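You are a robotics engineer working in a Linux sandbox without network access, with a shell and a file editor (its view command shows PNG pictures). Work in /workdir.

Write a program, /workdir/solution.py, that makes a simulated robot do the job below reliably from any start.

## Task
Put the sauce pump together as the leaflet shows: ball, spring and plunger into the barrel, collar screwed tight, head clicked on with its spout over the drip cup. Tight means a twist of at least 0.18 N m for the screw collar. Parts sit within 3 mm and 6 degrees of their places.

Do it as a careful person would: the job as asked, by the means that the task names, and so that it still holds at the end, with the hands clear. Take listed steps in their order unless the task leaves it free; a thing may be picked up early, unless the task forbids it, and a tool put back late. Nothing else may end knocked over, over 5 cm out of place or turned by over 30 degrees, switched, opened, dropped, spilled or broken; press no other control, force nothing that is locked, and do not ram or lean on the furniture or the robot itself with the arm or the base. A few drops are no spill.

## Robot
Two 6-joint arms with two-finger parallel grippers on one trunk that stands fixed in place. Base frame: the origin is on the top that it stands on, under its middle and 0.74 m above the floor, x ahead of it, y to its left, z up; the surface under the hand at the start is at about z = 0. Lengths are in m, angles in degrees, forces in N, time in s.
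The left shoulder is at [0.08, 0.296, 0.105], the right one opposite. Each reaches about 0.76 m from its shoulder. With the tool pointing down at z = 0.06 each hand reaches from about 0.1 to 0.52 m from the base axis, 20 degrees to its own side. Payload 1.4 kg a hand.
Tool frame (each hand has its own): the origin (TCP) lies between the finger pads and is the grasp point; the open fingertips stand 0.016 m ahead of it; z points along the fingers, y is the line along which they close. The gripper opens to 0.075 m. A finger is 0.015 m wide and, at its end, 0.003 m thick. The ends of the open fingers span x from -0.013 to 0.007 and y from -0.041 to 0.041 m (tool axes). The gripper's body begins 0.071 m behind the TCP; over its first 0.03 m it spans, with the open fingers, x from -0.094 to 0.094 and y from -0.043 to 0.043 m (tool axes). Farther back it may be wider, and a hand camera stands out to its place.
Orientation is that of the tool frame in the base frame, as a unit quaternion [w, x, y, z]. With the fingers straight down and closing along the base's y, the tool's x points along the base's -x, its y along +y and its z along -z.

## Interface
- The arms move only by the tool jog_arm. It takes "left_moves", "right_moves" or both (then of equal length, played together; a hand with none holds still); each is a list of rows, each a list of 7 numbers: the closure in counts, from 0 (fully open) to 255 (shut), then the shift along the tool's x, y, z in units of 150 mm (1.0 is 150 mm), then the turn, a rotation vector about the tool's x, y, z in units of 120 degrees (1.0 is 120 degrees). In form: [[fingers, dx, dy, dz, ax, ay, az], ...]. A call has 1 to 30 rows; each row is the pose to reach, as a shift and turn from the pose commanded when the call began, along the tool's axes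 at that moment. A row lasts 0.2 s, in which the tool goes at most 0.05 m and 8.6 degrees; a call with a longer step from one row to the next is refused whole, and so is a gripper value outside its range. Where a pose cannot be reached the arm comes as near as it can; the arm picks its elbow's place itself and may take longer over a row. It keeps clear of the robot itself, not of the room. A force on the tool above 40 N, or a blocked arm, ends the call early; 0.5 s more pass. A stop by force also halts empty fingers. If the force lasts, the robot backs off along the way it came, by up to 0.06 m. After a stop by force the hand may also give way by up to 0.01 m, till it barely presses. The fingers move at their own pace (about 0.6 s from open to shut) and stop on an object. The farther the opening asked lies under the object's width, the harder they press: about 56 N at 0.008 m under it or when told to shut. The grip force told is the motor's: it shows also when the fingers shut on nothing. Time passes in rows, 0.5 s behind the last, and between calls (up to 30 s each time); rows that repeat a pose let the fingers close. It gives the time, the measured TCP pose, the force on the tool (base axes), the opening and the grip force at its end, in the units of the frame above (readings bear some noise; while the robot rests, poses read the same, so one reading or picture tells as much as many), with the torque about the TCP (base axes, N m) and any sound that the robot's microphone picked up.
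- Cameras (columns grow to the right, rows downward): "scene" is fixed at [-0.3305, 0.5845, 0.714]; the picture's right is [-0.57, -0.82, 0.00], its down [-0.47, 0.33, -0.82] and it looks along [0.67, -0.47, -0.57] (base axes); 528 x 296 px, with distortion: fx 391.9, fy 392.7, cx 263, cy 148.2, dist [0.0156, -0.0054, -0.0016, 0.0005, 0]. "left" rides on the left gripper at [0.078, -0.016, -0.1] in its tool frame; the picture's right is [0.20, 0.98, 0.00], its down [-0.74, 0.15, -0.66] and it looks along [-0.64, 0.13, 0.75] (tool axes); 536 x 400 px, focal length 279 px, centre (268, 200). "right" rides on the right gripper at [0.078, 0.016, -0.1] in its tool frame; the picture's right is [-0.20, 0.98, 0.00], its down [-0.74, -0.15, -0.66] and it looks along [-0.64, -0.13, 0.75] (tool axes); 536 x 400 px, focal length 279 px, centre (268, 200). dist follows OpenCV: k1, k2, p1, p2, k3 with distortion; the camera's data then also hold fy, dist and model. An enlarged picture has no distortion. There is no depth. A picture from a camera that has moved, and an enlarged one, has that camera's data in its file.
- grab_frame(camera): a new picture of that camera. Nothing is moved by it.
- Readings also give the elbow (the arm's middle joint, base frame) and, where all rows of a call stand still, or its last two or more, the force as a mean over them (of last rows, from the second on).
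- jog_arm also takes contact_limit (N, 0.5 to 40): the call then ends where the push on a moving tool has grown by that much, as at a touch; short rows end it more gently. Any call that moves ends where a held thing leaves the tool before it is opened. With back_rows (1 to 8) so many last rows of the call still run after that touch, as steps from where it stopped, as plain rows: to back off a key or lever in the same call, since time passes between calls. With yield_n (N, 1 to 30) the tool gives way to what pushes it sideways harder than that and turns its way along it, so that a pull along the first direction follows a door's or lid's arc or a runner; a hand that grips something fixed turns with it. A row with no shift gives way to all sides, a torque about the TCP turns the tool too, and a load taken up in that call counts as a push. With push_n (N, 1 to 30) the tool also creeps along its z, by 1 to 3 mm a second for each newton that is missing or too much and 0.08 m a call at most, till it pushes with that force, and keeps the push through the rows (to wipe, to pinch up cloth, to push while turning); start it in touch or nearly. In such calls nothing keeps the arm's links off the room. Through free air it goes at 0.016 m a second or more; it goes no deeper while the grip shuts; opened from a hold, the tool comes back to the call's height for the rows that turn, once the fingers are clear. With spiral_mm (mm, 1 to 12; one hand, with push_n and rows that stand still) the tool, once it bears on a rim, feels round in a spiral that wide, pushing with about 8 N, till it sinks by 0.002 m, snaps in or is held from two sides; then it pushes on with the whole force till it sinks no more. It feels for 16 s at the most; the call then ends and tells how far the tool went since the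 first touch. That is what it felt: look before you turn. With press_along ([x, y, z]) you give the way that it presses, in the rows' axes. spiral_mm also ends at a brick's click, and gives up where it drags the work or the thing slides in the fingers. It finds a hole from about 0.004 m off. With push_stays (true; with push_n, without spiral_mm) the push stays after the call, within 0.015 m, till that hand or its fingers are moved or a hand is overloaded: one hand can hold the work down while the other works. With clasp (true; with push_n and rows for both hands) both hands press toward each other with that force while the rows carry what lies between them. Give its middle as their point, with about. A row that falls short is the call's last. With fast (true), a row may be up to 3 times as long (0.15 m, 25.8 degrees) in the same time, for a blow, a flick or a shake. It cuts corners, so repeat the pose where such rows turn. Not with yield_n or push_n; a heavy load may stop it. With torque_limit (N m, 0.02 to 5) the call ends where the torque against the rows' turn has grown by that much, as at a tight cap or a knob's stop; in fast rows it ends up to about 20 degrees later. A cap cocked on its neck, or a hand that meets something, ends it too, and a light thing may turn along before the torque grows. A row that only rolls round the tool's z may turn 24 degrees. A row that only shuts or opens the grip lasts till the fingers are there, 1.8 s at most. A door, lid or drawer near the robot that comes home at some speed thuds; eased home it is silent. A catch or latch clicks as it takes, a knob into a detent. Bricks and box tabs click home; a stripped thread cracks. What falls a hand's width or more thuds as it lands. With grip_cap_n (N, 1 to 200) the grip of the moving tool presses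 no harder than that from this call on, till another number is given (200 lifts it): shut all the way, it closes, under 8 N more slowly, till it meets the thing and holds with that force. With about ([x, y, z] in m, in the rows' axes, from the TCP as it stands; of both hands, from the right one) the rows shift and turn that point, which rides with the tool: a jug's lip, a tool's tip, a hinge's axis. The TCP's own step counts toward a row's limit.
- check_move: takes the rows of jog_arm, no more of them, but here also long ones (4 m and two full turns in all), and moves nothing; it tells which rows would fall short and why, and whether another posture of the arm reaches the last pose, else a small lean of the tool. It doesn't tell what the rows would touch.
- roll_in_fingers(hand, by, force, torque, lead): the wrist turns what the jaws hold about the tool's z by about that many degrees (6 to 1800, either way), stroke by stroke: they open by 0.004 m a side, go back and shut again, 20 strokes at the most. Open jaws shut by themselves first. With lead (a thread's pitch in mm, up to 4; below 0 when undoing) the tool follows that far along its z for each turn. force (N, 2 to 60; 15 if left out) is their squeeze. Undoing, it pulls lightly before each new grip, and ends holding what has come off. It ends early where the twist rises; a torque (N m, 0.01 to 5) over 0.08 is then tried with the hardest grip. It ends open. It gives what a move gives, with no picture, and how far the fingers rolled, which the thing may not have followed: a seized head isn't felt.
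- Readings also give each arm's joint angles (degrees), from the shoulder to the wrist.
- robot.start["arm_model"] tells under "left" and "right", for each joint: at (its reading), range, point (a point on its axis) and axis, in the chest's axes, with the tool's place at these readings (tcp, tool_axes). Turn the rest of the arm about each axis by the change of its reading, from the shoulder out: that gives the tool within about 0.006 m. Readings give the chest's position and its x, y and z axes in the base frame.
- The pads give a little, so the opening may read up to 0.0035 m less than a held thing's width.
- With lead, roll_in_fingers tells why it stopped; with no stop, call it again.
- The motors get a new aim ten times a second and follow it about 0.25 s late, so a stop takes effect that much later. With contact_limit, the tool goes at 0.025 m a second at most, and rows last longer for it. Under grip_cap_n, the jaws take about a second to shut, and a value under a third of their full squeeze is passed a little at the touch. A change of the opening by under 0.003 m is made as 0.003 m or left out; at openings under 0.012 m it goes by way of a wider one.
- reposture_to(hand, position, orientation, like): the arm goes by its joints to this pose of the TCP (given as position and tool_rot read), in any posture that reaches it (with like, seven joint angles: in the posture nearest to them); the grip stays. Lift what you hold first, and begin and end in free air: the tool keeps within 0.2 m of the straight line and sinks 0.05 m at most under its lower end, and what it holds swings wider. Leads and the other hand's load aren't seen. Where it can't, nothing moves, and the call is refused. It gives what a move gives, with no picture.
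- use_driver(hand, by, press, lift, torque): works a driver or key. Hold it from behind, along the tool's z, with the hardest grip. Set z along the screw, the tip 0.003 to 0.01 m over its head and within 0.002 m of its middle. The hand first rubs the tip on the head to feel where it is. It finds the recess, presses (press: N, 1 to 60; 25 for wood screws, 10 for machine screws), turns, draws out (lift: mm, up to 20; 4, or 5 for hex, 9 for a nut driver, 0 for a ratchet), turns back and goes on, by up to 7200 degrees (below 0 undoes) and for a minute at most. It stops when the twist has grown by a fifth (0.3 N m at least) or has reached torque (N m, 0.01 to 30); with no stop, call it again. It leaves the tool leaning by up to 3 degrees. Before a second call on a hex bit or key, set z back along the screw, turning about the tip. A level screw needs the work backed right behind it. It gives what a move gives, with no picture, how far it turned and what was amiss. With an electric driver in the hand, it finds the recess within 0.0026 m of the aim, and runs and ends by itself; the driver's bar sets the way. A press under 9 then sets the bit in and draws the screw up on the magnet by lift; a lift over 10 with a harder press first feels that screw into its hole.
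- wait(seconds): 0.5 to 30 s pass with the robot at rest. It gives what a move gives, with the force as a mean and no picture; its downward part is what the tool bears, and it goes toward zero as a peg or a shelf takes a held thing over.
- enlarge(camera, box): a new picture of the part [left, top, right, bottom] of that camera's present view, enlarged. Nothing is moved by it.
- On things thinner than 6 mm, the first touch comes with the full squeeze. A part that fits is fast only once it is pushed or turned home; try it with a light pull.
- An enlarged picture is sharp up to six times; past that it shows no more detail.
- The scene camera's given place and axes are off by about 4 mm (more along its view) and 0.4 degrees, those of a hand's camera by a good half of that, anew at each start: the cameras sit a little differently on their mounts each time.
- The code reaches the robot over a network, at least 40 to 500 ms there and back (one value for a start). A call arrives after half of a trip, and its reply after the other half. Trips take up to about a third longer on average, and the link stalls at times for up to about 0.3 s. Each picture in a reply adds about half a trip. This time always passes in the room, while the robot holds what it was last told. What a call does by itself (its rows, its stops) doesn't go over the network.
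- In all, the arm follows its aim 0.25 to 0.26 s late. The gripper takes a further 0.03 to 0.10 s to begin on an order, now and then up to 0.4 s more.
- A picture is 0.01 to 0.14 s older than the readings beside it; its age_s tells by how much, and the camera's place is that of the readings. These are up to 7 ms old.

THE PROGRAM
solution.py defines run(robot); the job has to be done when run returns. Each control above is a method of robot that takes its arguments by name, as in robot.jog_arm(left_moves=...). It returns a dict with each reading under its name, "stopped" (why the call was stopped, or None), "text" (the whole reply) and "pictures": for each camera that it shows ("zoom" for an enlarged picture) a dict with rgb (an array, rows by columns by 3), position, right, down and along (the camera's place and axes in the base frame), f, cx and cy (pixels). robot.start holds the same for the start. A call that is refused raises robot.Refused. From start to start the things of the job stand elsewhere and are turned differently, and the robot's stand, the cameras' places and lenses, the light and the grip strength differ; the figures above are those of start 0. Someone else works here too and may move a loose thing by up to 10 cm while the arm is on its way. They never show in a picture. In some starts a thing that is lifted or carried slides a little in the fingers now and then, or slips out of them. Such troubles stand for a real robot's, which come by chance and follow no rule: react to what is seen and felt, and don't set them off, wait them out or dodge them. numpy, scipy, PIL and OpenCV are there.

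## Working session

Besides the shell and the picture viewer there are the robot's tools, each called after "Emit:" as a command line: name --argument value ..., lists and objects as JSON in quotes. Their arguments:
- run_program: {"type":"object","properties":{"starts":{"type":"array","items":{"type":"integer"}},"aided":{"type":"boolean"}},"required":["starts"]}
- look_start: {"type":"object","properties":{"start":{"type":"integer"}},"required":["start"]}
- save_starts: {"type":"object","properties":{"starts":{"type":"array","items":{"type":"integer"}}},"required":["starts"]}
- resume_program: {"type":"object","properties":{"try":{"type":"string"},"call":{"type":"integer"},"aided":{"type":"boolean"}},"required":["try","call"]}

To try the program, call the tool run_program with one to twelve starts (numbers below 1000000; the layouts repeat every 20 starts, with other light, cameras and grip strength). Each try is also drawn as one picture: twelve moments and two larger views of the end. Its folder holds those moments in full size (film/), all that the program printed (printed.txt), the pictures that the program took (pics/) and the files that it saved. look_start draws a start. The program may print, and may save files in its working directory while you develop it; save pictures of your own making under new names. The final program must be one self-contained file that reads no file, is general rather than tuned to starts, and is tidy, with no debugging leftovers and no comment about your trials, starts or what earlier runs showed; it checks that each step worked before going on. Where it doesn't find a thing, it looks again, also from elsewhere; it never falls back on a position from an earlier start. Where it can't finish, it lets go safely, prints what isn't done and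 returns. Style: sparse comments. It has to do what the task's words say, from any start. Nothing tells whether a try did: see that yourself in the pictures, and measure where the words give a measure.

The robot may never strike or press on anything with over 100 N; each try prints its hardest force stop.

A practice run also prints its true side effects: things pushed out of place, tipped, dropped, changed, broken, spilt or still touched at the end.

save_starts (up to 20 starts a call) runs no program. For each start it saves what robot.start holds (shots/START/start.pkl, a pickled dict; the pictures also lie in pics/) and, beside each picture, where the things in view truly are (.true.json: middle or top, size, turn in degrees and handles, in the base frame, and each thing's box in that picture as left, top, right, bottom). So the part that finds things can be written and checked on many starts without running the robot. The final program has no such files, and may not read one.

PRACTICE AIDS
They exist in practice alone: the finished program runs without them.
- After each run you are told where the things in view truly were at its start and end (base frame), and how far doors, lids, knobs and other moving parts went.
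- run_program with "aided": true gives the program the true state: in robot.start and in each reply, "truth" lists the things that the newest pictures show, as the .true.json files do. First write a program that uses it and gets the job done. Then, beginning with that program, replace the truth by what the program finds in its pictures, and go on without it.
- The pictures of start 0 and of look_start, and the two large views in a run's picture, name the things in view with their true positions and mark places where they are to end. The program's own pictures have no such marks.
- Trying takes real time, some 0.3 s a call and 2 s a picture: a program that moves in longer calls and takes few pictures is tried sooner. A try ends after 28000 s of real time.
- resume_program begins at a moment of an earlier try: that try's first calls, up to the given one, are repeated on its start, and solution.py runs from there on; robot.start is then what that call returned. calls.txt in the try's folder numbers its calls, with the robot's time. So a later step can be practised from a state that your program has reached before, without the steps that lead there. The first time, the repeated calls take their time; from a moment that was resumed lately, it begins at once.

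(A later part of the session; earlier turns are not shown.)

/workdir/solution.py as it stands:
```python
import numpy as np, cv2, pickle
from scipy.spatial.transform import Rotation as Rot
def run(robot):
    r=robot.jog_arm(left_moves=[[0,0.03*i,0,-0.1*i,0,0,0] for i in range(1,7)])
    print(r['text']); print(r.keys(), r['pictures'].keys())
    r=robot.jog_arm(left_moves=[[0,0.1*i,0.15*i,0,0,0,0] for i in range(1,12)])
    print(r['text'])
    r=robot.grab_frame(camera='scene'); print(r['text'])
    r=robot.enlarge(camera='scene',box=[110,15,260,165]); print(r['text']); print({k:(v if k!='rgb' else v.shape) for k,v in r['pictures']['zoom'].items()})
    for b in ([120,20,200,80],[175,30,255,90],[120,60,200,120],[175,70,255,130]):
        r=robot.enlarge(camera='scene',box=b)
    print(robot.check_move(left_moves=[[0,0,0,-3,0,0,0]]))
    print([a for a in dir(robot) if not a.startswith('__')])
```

View /workdir/v/a.png

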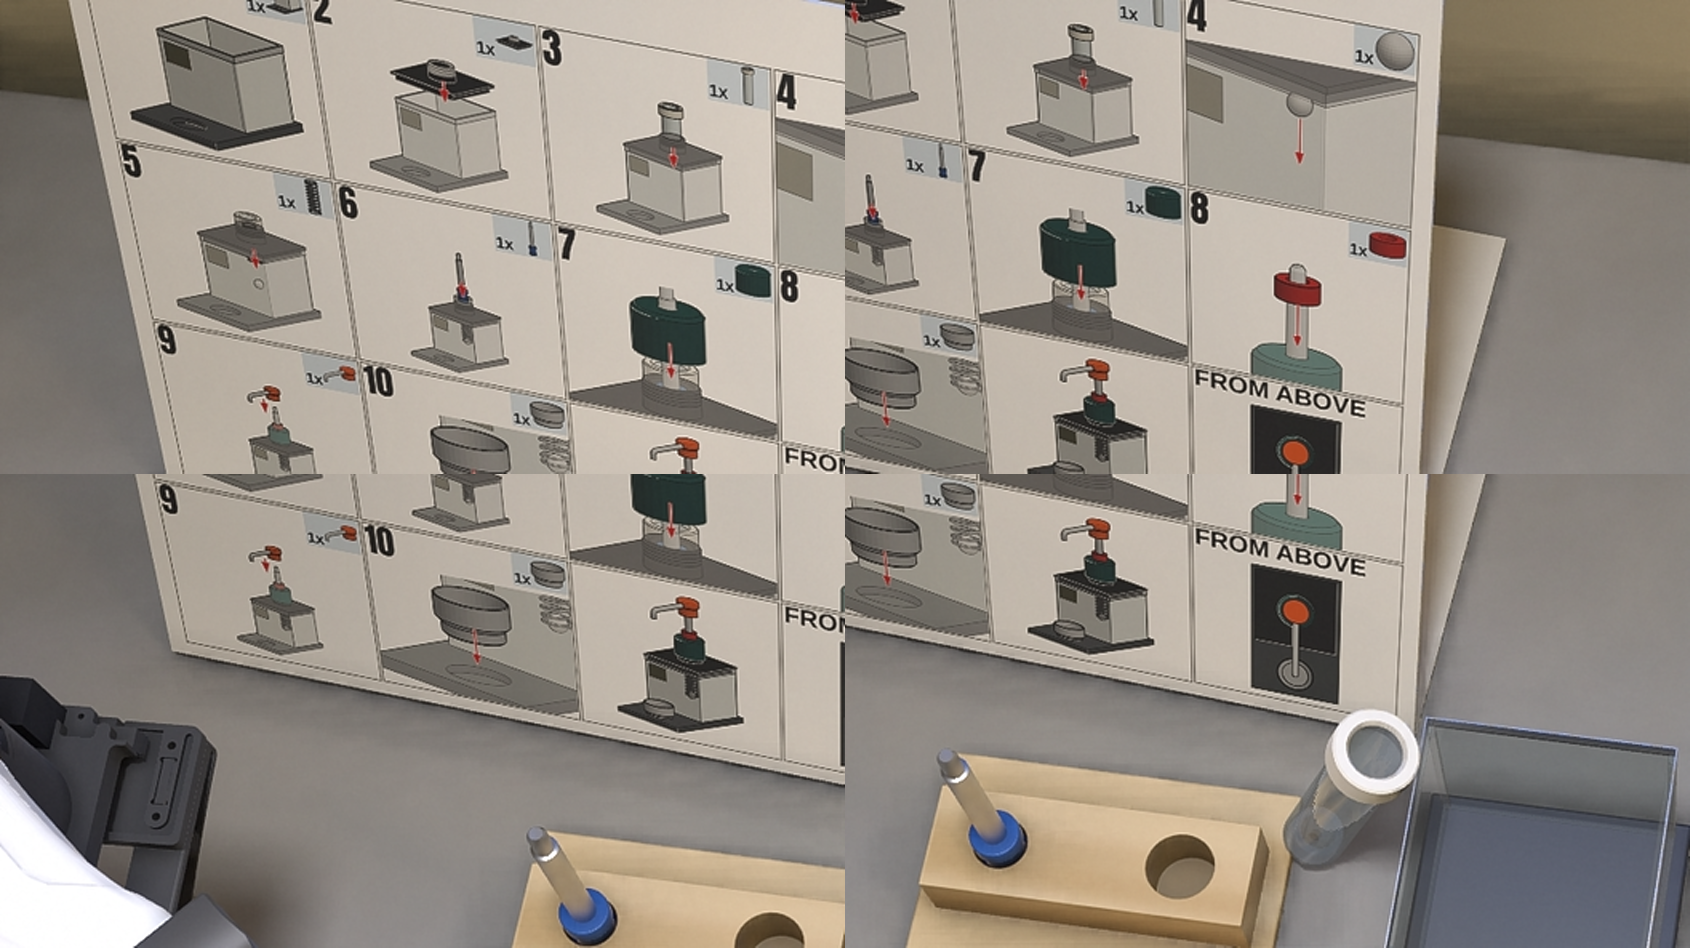

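```bash
cd /workdir; cat > t1.py <<'E'
import pickle, numpy as np, cv2, json
for s in range(20):
    d=pickle.load(open(f'shots/{s}/start.pkl','rb'))
    out=[]
    for c in ['left','right','scene']:
        p=d['pictures'][c]
        for t in json.load(open(f'shots/{s}/pics/000_{c}.true.json'))['things']:
            if 'box' in t and t['name'] in('valve ball','portion ring','pump plunger','pump spring'):
                b=t['box']
                if b[0]<=0 or b[1]<=0 or b[2]>=535 or b[3]>=399: continue
                v=np.array(t['centre'])-p['position']; z=v@p['along']
                u=p['cx']+p['f']*(v@p['right'])/z; w=p['cy']+p['f']*(v@p['down'])/z
                if t['name'] in('valve ball','portion ring'): out.append(f"{c[0]}:{t['name'][-4:]} {((b[0]+b[2])/2-u)*z/p['f']*1000:.1f},{((b[1]+b[3])/2-w)*z/p['f']*1000:.1f}")
    print(s,out)
for s in (0,1,2):
    d=pickle.load(open(f'shots/{s}/start.pkl','rb'))
    for c in ['left','right']:
        from scipy.spatial.transform import Rotation as Rot
        q=d[c+'_tool_rot']; R=Rot.from_quat([*q[1:],q[0]]).as_matrix(); p=d['pictures'][c]
        print(s,c,np.round(R.T@(p['position']-d[c+'_position']),4),np.round(R.T@p['right'],3),np.round(R.T@p['along'],3),p['f'],p['cx'],p['cy'],p['rgb'].shape, list(p.keys()))
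E
python3 t1.py; python3 - <<'E'
import pickle, numpy as np, cv2
ims=[]
for s in (1,5,9,13,17,18):
    d=pickle.load(open(f'/workdir/shots/{s}/start.pkl','rb'))
    ims.append(np.vstack([d['pictures'][c]['rgb'][::-1,::-1,::-1] for c in ('left','right')]))
cv2.imwrite('/workdir/v/a.png',cv2.resize(np.hstack(ims),None,fx=.6,fy=.6,interpolation=cv2.INTER_AREA))
E
```

```text
0 ['r:ball 3.7,4.2', 'r:ring 2.8,-0.8', 's:ring -4.3,-5.9']
1 ['r:ball -1.3,-0.4', 'r:ring -5.1,-1.2', 's:ring 11.6,9.6']
2 ['r:ball -4.4,4.3', 's:ring 2.3,0.5']
3 ['r:ball 0.1,-5.3', 'r:ring -1.3,-5.2', 's:ball -1.3,5.8', 's:ring -2.1,5.8']
4 ['r:ball -0.3,-2.9', 'r:ring 1.5,-2.9', 's:ring 2.3,3.7']
5 ['r:ball -9.9,-6.2', 'r:ring -7.0,-3.9']
6 ['r:ball -1.0,-8.8', 'r:ring -3.5,-7.9', 's:ring -6.0,10.4']
7 ['s:ring 3.6,12.7']
8 ['r:ball -5.9,-1.7', 'r:ring -7.5,-4.4', 's:ball 1.5,6.3', 's:ring 0.5,6.1']
9 []
10 ['s:ring -0.1,-6.9']
11 ['r:ball -3.0,-0.2', 'r:ring -2.7,0.5', 's:ring -8.5,11.5']
12 ['r:ring 3.0,3.3', 's:ring 5.8,4.7']
13 ['r:ball 1.3,11.2', 'r:ring 0.7,9.9', 's:ball -7.9,2.9', 's:ring -10.3,3.7']
14 ['r:ball -4.6,0.6', 's:ring 1.6,0.5']
15 ['s:ring 5.2,-4.5']
16 ['s:ball 2.0,11.8', 's:ring 2.5,11.3']
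17 ['r:ring -2.9,-3.8', 's:ring -0.6,10.9']
18 ['s:ring -8.6,-5.7']
19 ['s:ball 5.4,-2.8', 's:ring 4.8,-3.0']
0 left [ 0.0786 -0.0159 -0.1006] [0.204 0.979 0.   ] [-0.642  0.133  0.755] 279.4 268.0 200.0 (400, 536, 3) ['position', 'right', 'down', 'along', 'f', 'cx', 'cy', 'age_s', 'rgb']
0 right [ 0.0785  0.0163 -0.1001] [-0.204  0.979  0.001] [-0.642 -0.135  0.755] 279.4 268.0 200.0 (400, 536, 3) ['position', 'right', 'down', 'along', 'f', 'cx', 'cy', 'age_s', 'rgb']
1 left [ 0.0786 -0.0158 -0.1006] [ 0.202  0.979 -0.001] [-0.643  0.133  0.754] 279.4 268.0 200.0 (400, 536, 3) ['position', 'right', 'down', 'along', 'f', 'cx', 'cy', 'age_s', 'rgb']
1 right [ 0.0784  0.0162 -0.1008] [-0.203  0.979 -0.   ] [-0.643 -0.133  0.754] 279.4 268.0 200.0 (400, 536, 3) ['position', 'right', 'down', 'along', 'f', 'cx', 'cy', 'age_s', 'rgb']
2 left [ 0.0784 -0.0167 -0.1006] [ 0.204  0.979 -0.001] [-0.643  0.134  0.754] 279.4 268.0 200.0 (400, 536, 3) ['position', 'right', 'down', 'along', 'f', 'cx', 'cy', 'age_s', 'rgb']
2 right [ 0.078   0.016  -0.1006] [-0.203  0.979 -0.   ] [-0.642 -0.133  0.755] 279.4 268.0 200.0 (400, 536, 3) ['position', 'right', 'down', 'along', 'f', 'cx', 'cy', 'age_s', 'rgb']
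```

View /workdir/v/a.png

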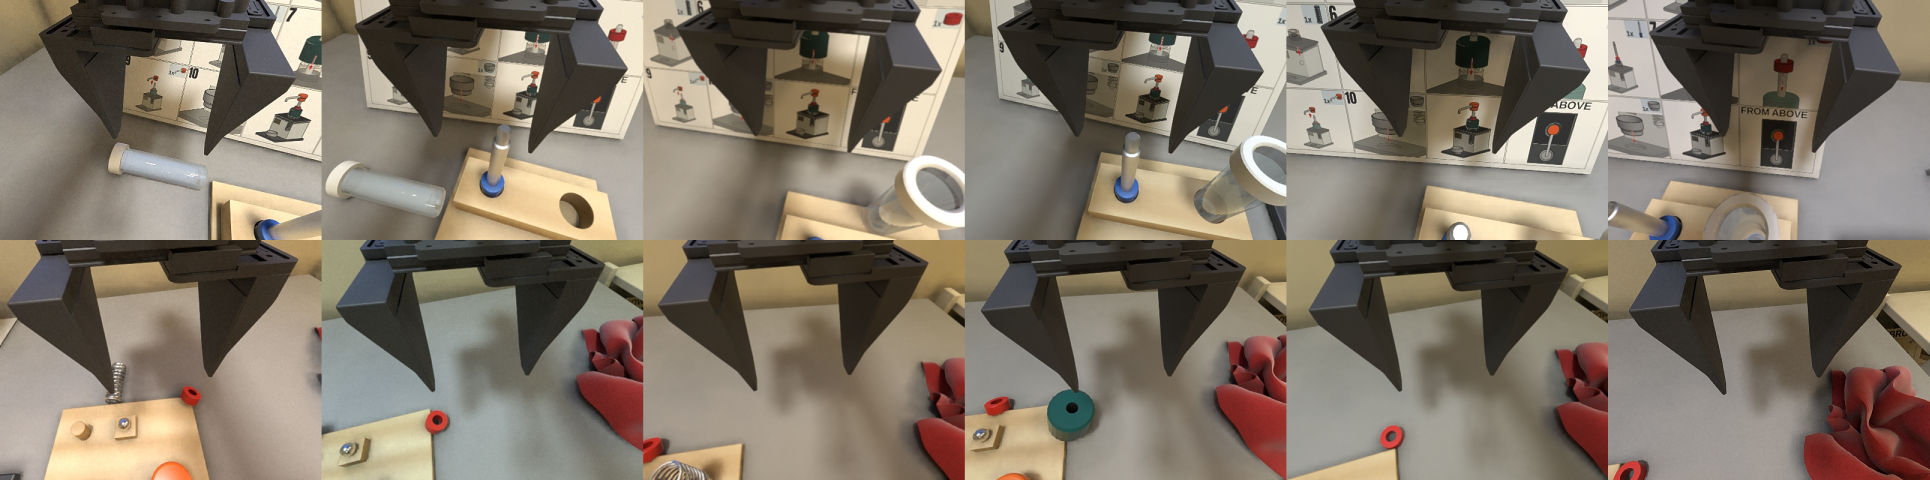

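```bash
cd /workdir; cat > t2.py <<'E'
import pickle, numpy as np
from scipy.spatial.transform import Rotation as Rot
np.set_printoptions(precision=4,suppress=True,linewidth=150)
for s in (0,1,7):
  d=pickle.load(open(f'shots/{s}/start.pkl','rb'))
  for h in('left','right'):
    m=d['arm_model'][h]; at=np.array(m['at']); P=np.array(m['point'])+d['chest position']; A=np.array(m['axis'])
    tgt=np.array([0,0,0,90,0,90,0.])
    R=np.eye(3); t=np.zeros(3); out=[]
    for i in range(7):
        if i==2: continue
        out.append((R@P[i]+t,R@A[i]))
        r=Rot.from_rotvec(A[i]/np.linalg.norm(A[i])*np.radians(tgt[i]-at[i])).as_matrix()
        t=t+R@(P[i]-r@P[i]); R=R@r
    print(s,h)
    for o in out: print('  ',o[0],o[1])
    print('  tcp',R@(np.array(m['tcp'])+d['chest position'])+t,(R@np.array(m['tool_axes']).T).T.ravel())
E
python3 t2.py
```

```text
0 left
   [0.0597 0.3002 0.0641] [ 0.  0. -1.]
   [0.0797 0.3002 0.105 ] [0. 1. 0.]
   [0.0797 0.3001 0.369 ] [0. 1. 0.]
   [0.3247 0.3002 0.429 ] [ 0.  1. -0.]
   [0.3986 0.3002 0.4685] [-0.      0.0001  1.    ]
   [0.4339 0.3002 0.4291] [-1.      0.0001 -0.    ]
  tcp [0.5649 0.3002 0.385 ] [ 0.     -0.0001 -1.      0.0001  1.     -0.      1.     -0.0001  0.    ]
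0 right
   [ 0.0597 -0.2998  0.0641] [0. 0. 1.]
   [ 0.0797 -0.2998  0.105 ] [0.0001 1.     0.    ]
   [ 0.0797 -0.2997  0.369 ] [0.0001 1.     0.    ]
   [ 0.3247 -0.2997  0.429 ] [0.0001 1.     0.    ]
   [ 0.3987 -0.2998  0.4685] [ 0.0001 -0.     -1.    ]
   [ 0.4339 -0.2998  0.429 ] [ 1.     -0.0001  0.    ]
  tcp [ 0.565  -0.2998  0.3851] [-0.     -0.0001 -1.      0.      1.     -0.0001  1.     -0.0001  0.    ]
1 left
   [0.0599 0.2999 0.064 ] [ 0.  0. -1.]
   [0.0799 0.2999 0.1049] [-0.0001  1.      0.    ]
   [0.0799 0.2999 0.3689] [-0.0001  1.     -0.    ]
   [0.3249 0.2998 0.429 ] [-0.0001  1.     -0.    ]
   [0.399  0.3    0.4684] [-0.0001 -0.      1.    ]
   [0.4342 0.2999 0.429 ] [-1.     -0.0002 -0.0001]
  tcp [0.5652 0.2999 0.3849] [ 0.0001  0.0001 -1.     -0.0002  1.      0.0001  1.      0.0002  0.0001]
1 right
   [ 0.0599 -0.3001  0.064 ] [0. 0. 1.]
   [ 0.0799 -0.3001  0.1049] [0.0001 1.     0.    ]
   [ 0.0799 -0.3     0.369 ] [ 0.0001  1.     -0.    ]
   [ 0.3249 -0.3001  0.4289] [ 0.0001  1.     -0.    ]
   [ 0.3989 -0.3002  0.4683] [-0. -0. -1.]
   [ 0.4342 -0.3001  0.4289] [ 1.     -0.0001  0.    ]
  tcp [ 0.5652 -0.3001  0.3848] [ 0.     -0.     -1.      0.0001  1.      0.0001  1.     -0.0001  0.    ]
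7 left
   [0.06   0.3002 0.0641] [ 0.  0. -1.]
   [0.08   0.3002 0.105 ] [-0.  1.  0.]
   [0.0799 0.3002 0.3691] [-0.  1. -0.]
   [0.3249 0.3002 0.429 ] [-0.  1. -0.]
   [0.3989 0.3002 0.4685] [ 0. -0.  1.]
   [0.4342 0.3003 0.429 ] [-1.     -0.0001  0.    ]
  tcp [0.5652 0.3002 0.385 ] [-0.     -0.     -1.     -0.0001  1.      0.      1.      0.0001 -0.    ]
7 right
   [ 0.06   -0.2998  0.0641] [0. 0. 1.]
   [ 0.08   -0.2998  0.105 ] [-0.  1.  0.]
   [ 0.08   -0.2998  0.369 ] [-0.  1.  0.]
   [ 0.325  -0.2998  0.429 ] [-0.  1.  0.]
   [ 0.399  -0.2998  0.4684] [-0.0001 -0.     -1.0001]
   [ 0.4343 -0.2998  0.4289] [ 1.      0.     -0.0002]
  tcp [ 0.5653 -0.2998  0.3849] [-0.0002 -0.     -1.      0.      1.     -0.      1.      0.     -0.0002]
```

```bash
cd /workdir; cat > kin.py <<'E'
import numpy as np
from scipy.spatial.transform import Rotation as Rot
rad=np.radians
def unit(v):
    v=np.asarray(v,float); return v/np.linalg.norm(v)
def rot(v): return Rot.from_rotvec(np.array(v,float)).as_matrix()
def rx(a): c,s=np.cos(a),np.sin(a); return np.array([[1,0,0],[0,c,-s],[0,s,c]])
def ry(a): c,s=np.cos(a),np.sin(a); return np.array([[c,0,s],[0,1,0],[-s,0,c]])
def rz(a): c,s=np.cos(a),np.sin(a); return np.array([[c,-s,0],[s,c,0],[0,0,1]])
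def pose(R=None,p=(0,0,0)):
    T=np.eye(4)
    if R is not None: T[:3,:3]=R
    T[:3,3]=p; return T
inv=np.linalg.inv
LO=rad([-148,-88,-88,-88,-88,-118]); HI=rad([173,118,85,88,88,118])
BASE={'left':np.array([.06,.3,.105]),'right':np.array([.06,-.3,.105])}
TOOL=pose(np.array([[0,0,1],[0,1,0],[-1,0,0.]]),(.1663,0,-.044))
def joints(hand,read):
    a=np.array(read,float); s=1 if hand=='right' else -1
    return rad([s*a[0],a[1],a[3]-90,a[4],-s*(a[5]-90),s*a[6]])
def chain(hand,q):
    T=pose(rz(q[0]),BASE[hand]); out=[T]
    for R,p in ((ry(q[1]),(.02,0,0)),(ry(q[2]),(0,0,.264)),(ry(q[3]),(.245,0,.06)),(rz(q[4]),(.074,0,0)),(rx(q[5]),(0,0,0))):
        T=T@pose(R,p); out.append(T)
    out.append(T@TOOL); return out
def fk(hand,q): return chain(hand,q)[-1]
def ik(hand,T):
    F=T@inv(TOOL); w=F[:3,3]-BASE[hand]
    q1=np.arctan2(w[1],w[0]); M=rz(-q1)@F[:3,:3]
    q5=np.arcsin(np.clip(M[1,0],-1,1)); pitch=np.arctan2(-M[2,0],M[0,0]); q6=np.arctan2(-M[1,2],M[1,1])
    r=np.hypot(w[0],w[1])-.02-.074*np.cos(pitch); z=w[2]+.074*np.sin(pitch)
    a,b=.264,np.hypot(.245,.06); d=np.hypot(r,z)
    if not abs(a-b)<d<a+b: return None
    q2=np.arctan2(r,z)-np.arccos((a*a+d*d-b*b)/(2*a*d))
    q3=np.pi-np.arccos((a*a+b*b-d*d)/(2*a*b))-np.arctan2(.245,.06)
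    return np.array([q1,q2,q3,pitch-q2-q3,q5,q6])
def margin(hand,T):
    q=ik(hand,T)
    return -1 if q is None else min((q-LO).min(),(HI-q).min())
def grip(az,tilt):
    return rz(az)@ry(-tilt)@np.diag([-1.,1,-1])
E
cat > t3.py <<'E'
from kin import *
import pickle
np.set_printoptions(precision=4,suppress=True,linewidth=150)
d=pickle.load(open('shots/0/start.pkl','rb'))
for h in('left','right'):
    q=joints(h,d[h+'_joint angles']); T=fk(h,q); print(T[:3,3],d[h+'_position'],Rot.from_matrix(T[:3,:3]).as_quat(),d[h+'_tool_rot'],np.degrees(q),np.degrees(ik(h,T)))
print('z range by r (cols), tilt/az rows')
for tilt,az in [(0,0),(0,60),(0,90),(10,0),(10,60),(20,0),(20,45),(20,70),(25,0),(30,0),(30,45),(30,70),(40,0),(40,45),(45,0),(45,60),(60,0),(90,0),(-30,90),(-45,90),(-45,100),(-60,90),(-60,100),(-80,90)]:
    row=[]
    for r in (.12,.18,.24,.3,.35,.4,.45,.5,.55):
        zs=[z for z in np.arange(0,.5,.005) if margin('right',pose(grip(rad(az),rad(tilt)),(.06+r,-.3,z)))>rad(2)]
        row.append(f'{zs[0]*1000:3.0f}-{zs[-1]*1000:3.0f}' if zs else '   -   ')
    print(f'{tilt:4d} {az:4d} ',' '.join(row))
E
python3 t3.py
```

```text
[0.3834 0.2225 0.1394] [0.3832, 0.2222, 0.1394] [ 0.0017  0.9998  0.001  -0.0176] [-0.018, 0.002, 1.0, 0.001] [-11.8  25.6 -19.8  86.2  -0.3 -11.6] [-11.8  25.6 -19.8  86.2  -0.3 -11.6]
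[ 0.3976 -0.295   0.1188] [0.3973, -0.2951, 0.119] [ 0.0027  0.9999  0.0042 -0.0158] [-0.016, 0.002, 1.0, 0.004] [  0.5  26.4 -16.3  81.7   0.5   0.8] [  0.5  26.4 -16.3  81.7   0.5   0.8]
z range by r (cols), tilt/az rows
   0    0    0-145   0-165   0-170   0-160   0-135   0-100   0- 40    -       -   
   0   60    0-140   0-160   0-170   0-165   0-145   0-120   0- 70    -       -   
   0   90    0-130   0-155   0-170   0-165   0-155   0-135   0- 95   0- 30    -   
  10    0    0-170   0-195   0-205   0-205   0-190   0-165   0-120   0- 45    -   
  10   60    0-150   0-175   0-185   0-185   0-170   0-150   0-110   0- 40    -   
  20    0    0-195   0-230   0-250   0-250   0-240   0-220   0-190   0-130   0- 25
  20   45    0-165   0-205   0-220   0-225   0-215   0-195   0-165   0-105    -   
  20   70    0-135   0-170   0-185   0-190   0-180   0-160   0-125   0- 65    -   
  25    0    0-215   0-250   0-270   0-275   0-265   0-250   0-220   0-170   0- 85
  30    0    0-230   0-270   0-290   0-300   0-290   0-275   0-250   0-200   0-130
  30   45    0-165   0-220   0-245   0-255   0-250   0-235   0-210   0-160   0- 75
  30   70    0-115   0-165   0-190   0-195   0-190   0-175   0-145   0- 95    -   
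  40    0    0-270   0-315   0-340   0-345   0-345   0-330   0-300   0-260   0-205
  40   45    0-130   0-225   0-270   0-285   0-285   0-275   0-250   0-210   0-140
  45    0   40-295   0-340   0-365   0-370   0-370   0-355   0-330   0-290   0-240
  45   60    0- 85   0-165   0-220   0-245   0-250   0-245   0-220   0-180   0-105
  60    0     -     55-420  35-440   0-445   0-440   0-425   0-400   0-370   0-330
  90    0     -    255-495 155-495 150-495  90-495  80-495  60-495  30-495   0-485
 -30   90    0-110   0-135   0-150   0-155   0-145   0-120   0- 80    -       -   
 -45   90    0-105   0-120   0-130   0-130   0-120   0- 95   0- 50    -       -   
 -45  100    0-105   0-130   0-155   0-170   0-170   0-160   0-130   0- 80    -   
 -60   90    0- 90   0- 95   0-100   0- 90   0- 70   0- 35    -       -       -   
 -60  100    0-100   0-115   0-130   0-145   0-145   0-140   0-115   0- 55    -   
 -80   90    0- 70   0- 45    -       -       -       -       -       -       -   
```

```bash
cd /workdir; cat > base.py <<'E'
import pickle, cv2, time
class Log:
    def __init__(s,robot): s.r=robot; s.start=robot.start; s.Refused=robot.Refused; s.items=[('start',{},s.strip(robot.start))]
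    def strip(s,r):
        r=dict(r); r['pictures']={c:{k:v for k,v in p.items() if k!='rgb'} for c,p in r.get('pictures',{}).items()}; return r
    def __getattr__(s,n):
        def f(**k):
            r=getattr(s.r,n)(**k); s.items.append((n,k,s.strip(r))); return r
        return f
    def save(s): pickle.dump(s.items,open('log.pkl','wb'))
class Arm:
    def __init__(s,robot,hand): s.robot=robot; s.hand=hand; s.fingers=0; s.read(robot.start)
    def read(s,r):
        q=r[s.hand+'_tool_rot']; s.T=pose(Rot.from_quat([*q[1:],q[0]]).as_matrix(),r[s.hand+'_position']); s.q=joints(s.hand,r[s.hand+'_joint angles']); s.r=r
        s.F=np.array(r[s.hand+'_wrist_force']); s.M=np.array(r[s.hand+'_torque']); s.w=r[s.hand+'_gripper_width']
    def play(s,poses,**k):
        T0=inv(s.T)
        for i in range(0,len(poses),30):
            rows=[]
            for P in poses[i:i+30]:
                D=T0@P; rows.append([s.fingers,*(D[:3,3]/.15),*(Rot.from_matrix(D[:3,:3]).as_rotvec()/rad(120))])
            r=s.robot.jog_arm(**{s.hand+'_moves':[[float(x) for x in w] for w in rows]},**k); s.read(r); T0=inv(P)
            if r['stopped']: break
        return r
    def line(s,T,step=.03,turn=7,hold=0,**k):
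        D=inv(s.T)@T; v=Rot.from_matrix(D[:3,:3]).as_rotvec()
        n=int(max(1,np.ceil(np.linalg.norm(D[:3,3])/step),np.ceil(np.linalg.norm(v)/rad(turn))))
        return s.play([s.T@pose(rot(v*i/n),D[:3,3]*i/n) for i in range(1,n+1)]+[T]*hold,**k)
    def err(s,T):
        return np.round(np.r_[(s.T[:3,3]-T[:3,3])*1000,np.degrees(Rot.from_matrix(s.T[:3,:3]@T[:3,:3].T).as_rotvec())],1)
    def grab(s): return s.robot.grab_frame(camera=s.hand)
    def zoom_at(s,p,size,cam=None):
        c=cam['pictures']; c=c[list(c)[0]]; v=np.array(p)-c['position']; z=v@c['along']
        u=c['cx']+c['f']*(v@c['right'])/z; w=c['cy']+c['f']*(v@c['down'])/z; h=c['f']*size/z/2
        H,W=c['rgb'].shape[:2]
        return s.robot.enlarge(camera=list(cam['pictures'])[0],box=[int(max(0,u-h*1.3)),int(max(0,w-h)),int(min(W,u+h*1.3)),int(min(H,w+h))])
def truth(r):
    t=r['truth']; t=t['things'] if isinstance(t,dict) else t
    return {x['name']:x for x in t}
E
cat > e1.py <<'E'
def run(robot):
    robot=Log(robot); L=Arm(robot,'left'); R=Arm(robot,'right')
    try:
        tr=truth(robot.start); print(list(tr))
        sc=robot.grab_frame(camera='scene')
        R.zoom_at(R.T[:3,3]+[0,0,.09],.26,sc); L.zoom_at(L.T[:3,3]+[0,0,.09],.26,sc)
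        P=lambda n:np.array(tr[n]['centre'])
        def go(A,p,az,tilt):
            T=pose(grip(rad(az),rad(tilt)),p); print(A.hand,p,az,tilt,'margin',np.degrees(margin(A.hand,T)).round(1))
            r=A.line(T); print('  ',r['stopped'],A.err(T),A.F,A.M)
            for i in range(2):
                r=A.line(T); print('  ',r['stopped'],A.err(T),A.F,A.M)
            return A.grab()
        c=go(R,(.33,-.25,.15),10,0)
        c=go(R,(.26,-.17,.16),30,0)
        for n,z in (('screw collar',.08),('spout head',.13),('valve ball',.06),('portion ring',.06),('pump spring',.09)):
            if n in tr: R.zoom_at(P(n),z,c)
        c=go(R,(.19,-.2,.16),50,0)
        R.zoom_at(P('drip cup'),.08,c)
        c=go(R,(.2,-.12,.16),65,0)
        c=go(R,(.22,-.15,.22),55,20)
        c=go(R,(.25,-.3,.2),0,20)
        sc=robot.grab_frame(camera='scene'); R.zoom_at(R.T[:3,3]+[-.03,0,.09],.26,sc)
        c=go(R,(.25,-.35,.15),-80,0)
        sc=robot.grab_frame(camera='scene'); R.zoom_at(R.T[:3,3]+[0,0,.09],.26,sc)
        c=go(L,(.36,.33,.15),0,0)
        c=go(L,(.28,.3,.16),0,0)
        for n,z in (('pump barrel',.14),('pump plunger',.14)): L.zoom_at(P(n),z,c)
        c=go(L,(.2,.25,.155),-30,0)
        L.zoom_at(P('square pump lid'),.13,c); L.zoom_at(P('square pump lid')+[0,0,.008],.06,c)
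        c=go(L,(.22,.15,.165),-55,0)
        c=go(L,(.25,.2,.25),-40,25)
        c=go(L,(.27,.3,.14),-10,45)
        for n,z in (('pump barrel',.14),('pump plunger',.14)): L.zoom_at(P(n),z,c)
        for d in ([.0005,0,0],[0,.0005,0],[0,0,.0005]):
            T0=L.T.copy()
            for sg in (1,1,1,1,1,1,-1,-1,-1,-1,-1,-1):
                T=L.T.copy(); T[:3,3]+=sg*2*np.array(d); L.line(T); print(d,sg,L.err(T0),L.F)
    finally: robot.save()
E
cat kin.py base.py e1.py > solution.py
```

```text
(no output)
```

Emit:
run_program --starts '[13]' --aided true

```text
start 13: the program ran to its end; ended at 81 s after 107 calls; force stops 0; side effects: none; picture: runs/004_start13/film.png
truly, at the start (base frame, m): sauce pump jar middle [0.308, 0.053, 0.054], turned -89.0 degrees; square pump lid middle [0.225, 0.214, 0.026], turned 46.0 degrees; pump barrel middle [0.377, 0.202, 0.071], turned -89.0 degrees; valve ball middle [0.395, -0.14, 0.027], turned -90.0 degrees; pump spring middle [0.295, -0.132, 0.039], turned -116.0 degrees; pump plunger middle [0.375, 0.286, 0.078], turned -89.0 degrees; portion ring middle [0.437, -0.137, 0.012], turned -93.0 degrees; drip cup middle [0.243, -0.1, 0.024], turned -90.0 degrees; screw collar middle [0.406, -0.234, 0.025], turned 48.0 degrees; spout head middle [0.29, -0.185, 0.022], turned -90.0 degrees; left pump board middle [0.316, 0.242, 0.02], turned -89.0 degrees; sauce pump leaflet middle [0.581, 0.319, 0.133], turned -94.0 degrees; right pump board middle [0.315, -0.14, 0.016], turned -90.0 degrees; napkin middle [0.399, -0.529, 0.021], its own corners [[0.52, -0.515, 0.001], [0.462, -0.596, 0.001], [0.266, -0.547, 0.001], [0.421, -0.435, 0.015]], 26% lying open
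truly, at the end (base frame, m): sauce pump jar middle [0.308, 0.053, 0.054], turned -89.0 degrees; square pump lid middle [0.225, 0.214, 0.026], turned 46.0 degrees; pump barrel middle [0.377, 0.202, 0.071], turned -89.0 degrees; pump plunger middle [0.375, 0.285, 0.078], turned -90.0 degrees; drip cup middle [0.243, -0.1, 0.024], turned -90.0 degrees; left pump board middle [0.316, 0.242, 0.02], turned -89.0 degrees; right pump board middle [0.315, -0.14, 0.016], turned -90.0 degrees; napkin middle [0.399, -0.529, 0.021], its own corners [[0.52, -0.515, 0.001], [0.462, -0.596, 0.001], [0.266, -0.547, 0.001], [0.421, -0.435, 0.015]], 26% lying open; sauce pump leaflet middle [0.581, 0.319, 0.133], turned -94.0 degrees
  0.5 -0.2 -0.1 -0.1] [-0.8 -1.5  1.2] [-0.02  0.06  0.06]
   None [ 0.  -0.3 -0.2 -0.3 -0.2 -0.2] [-0.2  0.1  0. ] [ 0.    0.01 -0.02]
[0.0005, 0, 0] 1 [ 0.   0.  -0.1  0.1  0.1 -0.1] [0.1 0.1 0.6]
[0.0005, 0, 0] 1 [ 1.2  0.1  0.   0.1 -0.   0. ] [-0.5 -0.4  0. ]
[0.0005, 0, 0] 1 [ 2.1  0.1 -0.4  0.   0.   0. ] [-0.8 -0.2  1.1]
[0.0005, 0, 0] 1 [ 3.4  0.1 -0.9  0.   0.   0. ] [-0.7 -0.1  0. ]
[0.0005, 0, 0] 1 [ 3.4  0.1 -0.9  0.   0.   0. ] [-0.8 -0.4  0.6]
[0.0005, 0, 0] 1 [ 4.3  0.  -1.5  0.1  0.2 -0.1] [-0.5  0.4  0.5]
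[0.0005, 0, 0] -1 [ 4.2  0.  -1.5  0.1  0.2 -0.1] [ 0.1 -0.5  0.4]
[0.0005, 0, 0] -1 [ 4.2 -0.2 -1.5  0.1  0.2 -0.1] [ 0.1 -0.2  0.8]
[0.0005, 0, 0] -1 [ 4.   0.3 -0.7  0.  -0.2 -0.1] [0.9 0.4 1. ]
[0.0005, 0, 0] -1 [ 3.6 -0.2  0.3  0.1 -0.4 -0.2] [-0.3  0.9 -0.3]
[0.0005, 0, 0] -1 [ 3.4  0.3  0.8  0.2 -0.5 -0. ] [ 0.4 -0.4 -0.1]
[0.0005, 0, 0] -1 [ 2.7  0.3  0.8  0.2 -0.5 -0. ] [0.3 0.5 0.7]
[0, 0.0005, 0] 1 [-0.5  0.7 -0.6 -0.1  0.1  0.1] [ 0.5 -1.   0.9]
[0, 0.0005, 0] 1 [-0.7  2.3 -0.7 -0.   0.1  0.4] [ 1. -2.  2.]
[0, 0.0005, 0] 1 [-0.9  4.1 -0.9  0.   0.1  0.5] [-0.3 -1.4 -0.3]
[0, 0.0005, 0] 1 [-0.9  4.4 -0.9  0.   0.1  0.5] [-0.3 -0.1  1.1]
[0, 0.0005, 0] 1 [-0.8  5.3 -0.9  0.   0.1  0.5] [ 0.3 -0.5  1.3]
[0, 0.0005, 0] 1 [-0.8  7.2 -0.9  0.1 -0.   0.4] [ 0.5 -0.8  0.3]
[0, 0.0005, 0] -1 [-0.9  6.2 -1.2  0.1 -0.   0.1] [ 0.6 -0.7  0.6]
[0, 0.0005, 0] -1 [-1.   4.5 -1.   0.   0.   0. ] [ 0.4  0.8 -0.4]
[0, 0.0005, 0] -1 [-0.9  3.5 -1.  -0.   0.1 -0.3] [ 0.7  0.6 -0.3]
[0, 0.0005, 0] -1 [-1.2  2.1 -1.1 -0.1  0.2 -0.3] [-0.1  1.4  1.4]
[0, 0.0005, 0] -1 [-1.   1.1 -1.1 -0.1  0.2 -0.4] [1.  1.5 0.7]
[0, 0.0005, 0] -1 [-1.2 -0.1 -1.4 -0.1  0.4 -0.3] [-0.2  1.2  0.8]
[0, 0, 0.0005] 1 [0.  0.1 0.  0.  0.  0. ] [0.4 0.6 1.2]
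[0, 0, 0.0005] 1 [-0.2  0.1 -0.1 -0.1  0.  -0. ] [-0.2  0.2 -0.5]
[0, 0, 0.0005] 1 [-0.6 -0.1 -0.4 -0.1  0.1 -0. ] [ 0.8  0.6 -0.9]
[0, 0, 0.0005] 1 [-0.9 -0.6 -0.7  0.   0.3  0. ] [ 0.2  0.7 -0.5]
[0, 0, 0.0005] 1 [-1.4 -0.2 -0.7 -0.1  0.4  0.1] [ 0.   1.  -1.9]
[0, 0, 0.0005] 1 [-1.2 -0.7  0.7 -0.1  0.3 -0. ] [-0.4  0.2 -1.5]
[0, 0, 0.0005] -1 [-1.1 -0.7  0.7 -0.1  0.3 -0. ] [-0.3  0.7 -1.3]
[0, 0, 0.0005] -1 [-1.1 -0.5  0.7 -0.1  0.3 -0. ] [-0.8 -0.3  0.1]
[0, 0, 0.0005] -1 [-1.1 -0.5  0.8 -0.   0.3  0.1] [-0.1  0.1  0. ]
[0, 0, 0.0005] -1 [-1.1 -0.2  0.8 -0.   0.3  0.1] [0.6 0.8 1.6]
[0, 0, 0.0005] -1 [-1.1 -0.3  0.8 -0.   0.3  0.1] [0.7 0.8 0.4]
[0, 0, 0.0005] -1 [-1.  -0.6  0.7 -0.1  0.3 -0. ] [-0.3  0.2  0.7]
```

```bash
cd /workdir; R=runs/004_start13; ls $R; head -60 $R/printed.txt; ls $R/pics/*.png | xargs -n1 basename | tr '\n' ' '
cat > mont.py <<'E'
import sys,cv2,glob,numpy as np
def mont(files,out,cols=3,scale=1.0,flip=True):
    ims=[]
    for f in files:
        im=cv2.imread(f) if isinstance(f,str) else f
        if flip and im.shape[0]==400: im=im[::-1,::-1].copy()
        c=np.zeros((max(400,im.shape[0]),max(536,im.shape[1]),3),np.uint8); c[:im.shape[0],:im.shape[1]]=im
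        if isinstance(f,str): cv2.putText(c,f.split('/')[-1][:-4],(5,18),0,.6,(0,255,255),2)
        ims.append(c)
    while len(ims)%cols: ims.append(np.zeros_like(ims[0]))
    M=np.vstack([np.hstack(ims[i:i+cols]) for i in range(0,len(ims),cols)])
    cv2.imwrite(out,cv2.resize(M,None,fx=scale,fy=scale,interpolation=cv2.INTER_AREA if scale<1 else cv2.INTER_CUBIC))
if __name__=='__main__':
    run=glob.glob('runs/'+sys.argv[1]+'*')[0]; cols=int(sys.argv[2]); sc=float(sys.argv[3])
    fs=[]
    for a in sys.argv[4:]:
        fs+=sorted(glob.glob(f'{run}/pics/{int(a):03d}_*.png')) if a.isdigit() else sorted(glob.glob(f'{run}/{a}'))
    mont(fs,'v/a.png',cols,sc)
E
python3 mont.py 004 4 0.9 'pics/0[0-9][1-9]_right.png' 'pics/0[1-9]0_right.png' 'pics/0[0-9][1-9]_left.png' 'pics/0[1-9]0_left.png'
```

```text
calls.txt
film
film.png
log.pkl
pics
printed.txt
solution.py
['sauce pump jar', 'square pump lid', 'pump barrel', 'valve ball', 'pump spring', 'pump plunger', 'portion ring', 'drip cup', 'screw collar', 'spout head', 'left pump board', 'sauce pump leaflet', 'right pump board', 'napkin']
right (0.33, -0.25, 0.15) 10 0 margin 5.9
   None [ 5.1 -0.1 -1.1  0.4 -0.2 -0.2] [2.3 0.3 1. ] [ 0.01 -0.02  0.04]
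   None [-1.3 -0.3  0.   0.   0.   0.1] [-0.5  0.6 -0.1] [-0.01 -0.05  0.05]
   None [-1.3 -0.4 -0.1  0.   0.   0.1] [-1.4 -0.6 -0.5] [ 0.02  0.01 -0.01]
right (0.26, -0.17, 0.16) 30 0 margin 4.6
   None [ 1.3  2.3 -0.5 -0.3  0.1  0.3] [ 0.5 -0.3 -0.7] [ 0.01 -0.04  0.06]
   None [-0.1  0.9  0.4  0.  -0.1 -0.1] [2.1 0.5 1.4] [0.   0.01 0.07]
   None [-0.9  0.  -0.4 -0.2  0.2 -0.1] [2.2 1.4 0.5] [ 0.   -0.02 -0.02]
right (0.19, -0.2, 0.16) 50 0 margin 2.9
   None [ 0.  -0.2  2.4  0.5 -0.5 -0.7] [2.8 0.3 1.4] [-0.01 -0.04  0.02]
   None [-0.7 -0.7  1.5  0.2 -0.2 -0.1] [ 1.1 -0.4  0.5] [-0.01 -0.03  0.02]
   None [-0.5 -0.8 -0.3 -0.3  0.4  0.4] [-0.6 -1.1 -0.1] [ 0.02  0.01 -0.05]
right (0.2, -0.12, 0.16) 65 0 margin 4.6
   None [-4.4 -4.8 -3.7 -0.9  0.8 -0.1] [-1.3 -2.  -2. ] [-0.07  0.03 -0.01]
   None [0.  0.5 0.  0.1 0.1 0.3] [ 1.1  0.  -0.2] [0.   0.04 0.01]
   None [0.  0.5 0.  0.1 0.1 0.1] [-0.8 -1.2 -1. ] [-0.03  0.    0.  ]
right (0.22, -0.15, 0.22) 55 20 margin 7.5
   None [-1.4  1.4 -3.4 -0.8  0.8 -0. ] [-0.7  1.5  0.1] [-0.05  0.01 -0.04]
   None [ 0.4  0.3  0.1  0.2 -0.3 -0.1] [-0.5  0.5 -1.1] [-0.03  0.06 -0.02]
   None [ 0.4 -0.2  0.9  0.2 -0.4 -0.1] [0.1 1.3 0.4] [-0.03  0.04 -0.01]
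right (0.25, -0.3, 0.2) 0 20 margin 10.0
   None [ 1.3  2.5  3.9  1.  -0.7  1. ] [0.2 0.2 0.9] [-0.03  0.03 -0.02]
   None [ 0.6 -0.4 -0.6  0.1 -0.  -0.3] [0.  0.  0.5] [0.01 0.05 0.02]
   None [ 0.7  0.1 -0.9  0.   0.1 -0.1] [ 0.  -1.2 -0.5] [ 0.03  0.01 -0.01]
right (0.25, -0.35, 0.15) -80 0 margin 5.7
   None [ 2.6 -1.8  2.1 -1.3 -0.8  0.6] [-0.9  1.3 -0.4] [-0.04  0.02  0.03]
   None [ 0.3 -0.4  0.2  0.2  0.  -0.2] [ 1.2 -1.   0.8] [-0.06 -0.08  0.05]
   None [-0.5 -0.3 -0.9  0.2  0.3 -0.2] [1.  0.  1.6] [-0.02 -0.02  0.01]
left (0.36, 0.33, 0.15) 0 0 margin 4.4
   None [ 3.3 -2.9 -2.8 -0.5  0.3  0. ] [ 0.2 -0.1  0. ] [ 0.   -0.05  0.02]
   None [ 0.5  0.6  0.1  0.3 -0.1  0.2] [3.  0.3 1.5] [ 0.   -0.02  0.02]
   None [-1.1  0.5  0.2  0.2  0.1 -0.2] [3.6 0.5 2.8] [-0.01 -0.01  0.01]
left (0.28, 0.3, 0.16) 0 0 margin 4.6
   None [ 1.8  2.9  1.7  0.1 -0.5 -0.3] [2.4 0.2 2.3] [-0.01 -0.03 -0.04]
   None [-1.6  0.8 -0.2  0.   0.1  0.1] [1.7 0.8 0.9] [ 0.    0.   -0.04]
   None [-1.8  0.6 -0.3  0.   0.1  0.1] [ 0.   0.3 -1. ] [ 0.   -0.04  0.  ]
left (0.2, 0.25, 0.155) -30 0 margin 3.1
   None [ 1.7 -4.1  0.4 -0.5 -0.6  0.5] [1.2 0.3 1.4] [-0.01 -0.03  0.  ]
   None [ 0.  -1.3  0.9 -0.2  0.1 -0.2] [ 1.6 -1.  -0.1] [-0.02 -0.01  0.  ]
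   None [-0.9 -0.2  0.4 -0.1  0.1 -0.1] [0.1 0.4 0.6] [0.01 0.01 0.  ]
left (0.22, 0.15, 0.165) -55 0 margin 3.5
   None [-6.1  5.5 -2.   0.6  0.6  0.7] [-1.2  2.4 -1.9] [-0.03  0.05 -0.02]
   None [ 0.1 -0.6  0.1  0.1  0.1 -0.2] [-1.3  1.8 -0.8] [-0.02  0.03  0.07]
   None [ 0.  -0.8  0.1  0.1  0.1 -0.3] [-1.4  1.5 -0.2] [-0.04  0.02  0.  ]
left (0.25, 0.2, 0.25) -40 25 margin 4.9
   None [ 2.4 -0.1 -3.6  0.7  0.3 -0. ] [ 1.1 -1.   0.8] [0.07 0.08 0.09]
   None [ 2.2 -0.7 -0.7  0.1 -0.2 -0.1] [-0.4 -1.  -2.2] [0.   0.   0.01]
   None [ 0.6 -0.2  0.4 -0.5 -0.1  0. ] [ 0.1 -0.9 -1.7] [ 0.04 -0.03  0.05]
left (0.27, 0.3, 0.14) -10 45 margin 37.4
   None [-0.5 -0.1  5.6  0.1 -0.4  0. ] [ 0.7 -0.4  1.8] [0.02 0.06 0.01]
   None [ 0.1 -0.7  0.5 -0.2 -0.1 -0.1] [-0.8 -1.5  1.2] [-0.02  0.06  0.06]
   None [ 0.  -0.3 -0.2 -0.3 -0.2 -0.2] [-0.2  0.1  0. ] [ 0.    0.01 -0.02]
[0.0005, 0, 0] 1 [ 0.   0.  -0.1  0.1  0.1 -0.1] [0.1 0.1 0.6]
[0.0005, 0, 0] 1 [ 1.2  0.1  0.   0.1 -0.   0. ] [-0.5 -0.4  0. ]
[0.0005, 0, 0] 1 [ 2.1  0.1 -0.4  0.   0.   0. ] [-0.8 -0.2  1.1]
[0.0005, 0, 0] 1 [ 3.4  0.1 -0.9  0.   0.   0. ] [-0.7 -0.1  0. ]
[0.0005, 0, 0] 1 [ 3.4  0.1 -0.9  0.   0.   0. ] [-0.8 -0.4  0.6]
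[0.0005, 0, 0] 1 [ 4.3  0.  -1.5  0.1  0.2 -0.1] [-0.5  0.4  0.5]
[0.0005, 0, 0] -1 [ 4.2  0.  -1.5  0.1  0.2 -0.1] [ 0.1 -0.5  0.4]
000_left.png 000_right.png 000_scene.png 001_scene.png 002_zoom.png 003_zoom.png 007_right.png 012_right.png 013_zoom.png 014_zoom.png 015_zoom.png 016_zoom.png 017_zoom.png 022_right.png 023_zoom.png 027_right.png 032_right.png 037_right.png 038_scene.png 039_zoom.png 044_right.png 045_scene.png 046_zoom.png 050_left.png 055_left.png 056_zoom.png 057_zoom.png 061_left.png 063_zoom.png 064_zoom.png 068_left.png 073_left.png 078_left.png 079_zoom.png 080_zoom.png 
```

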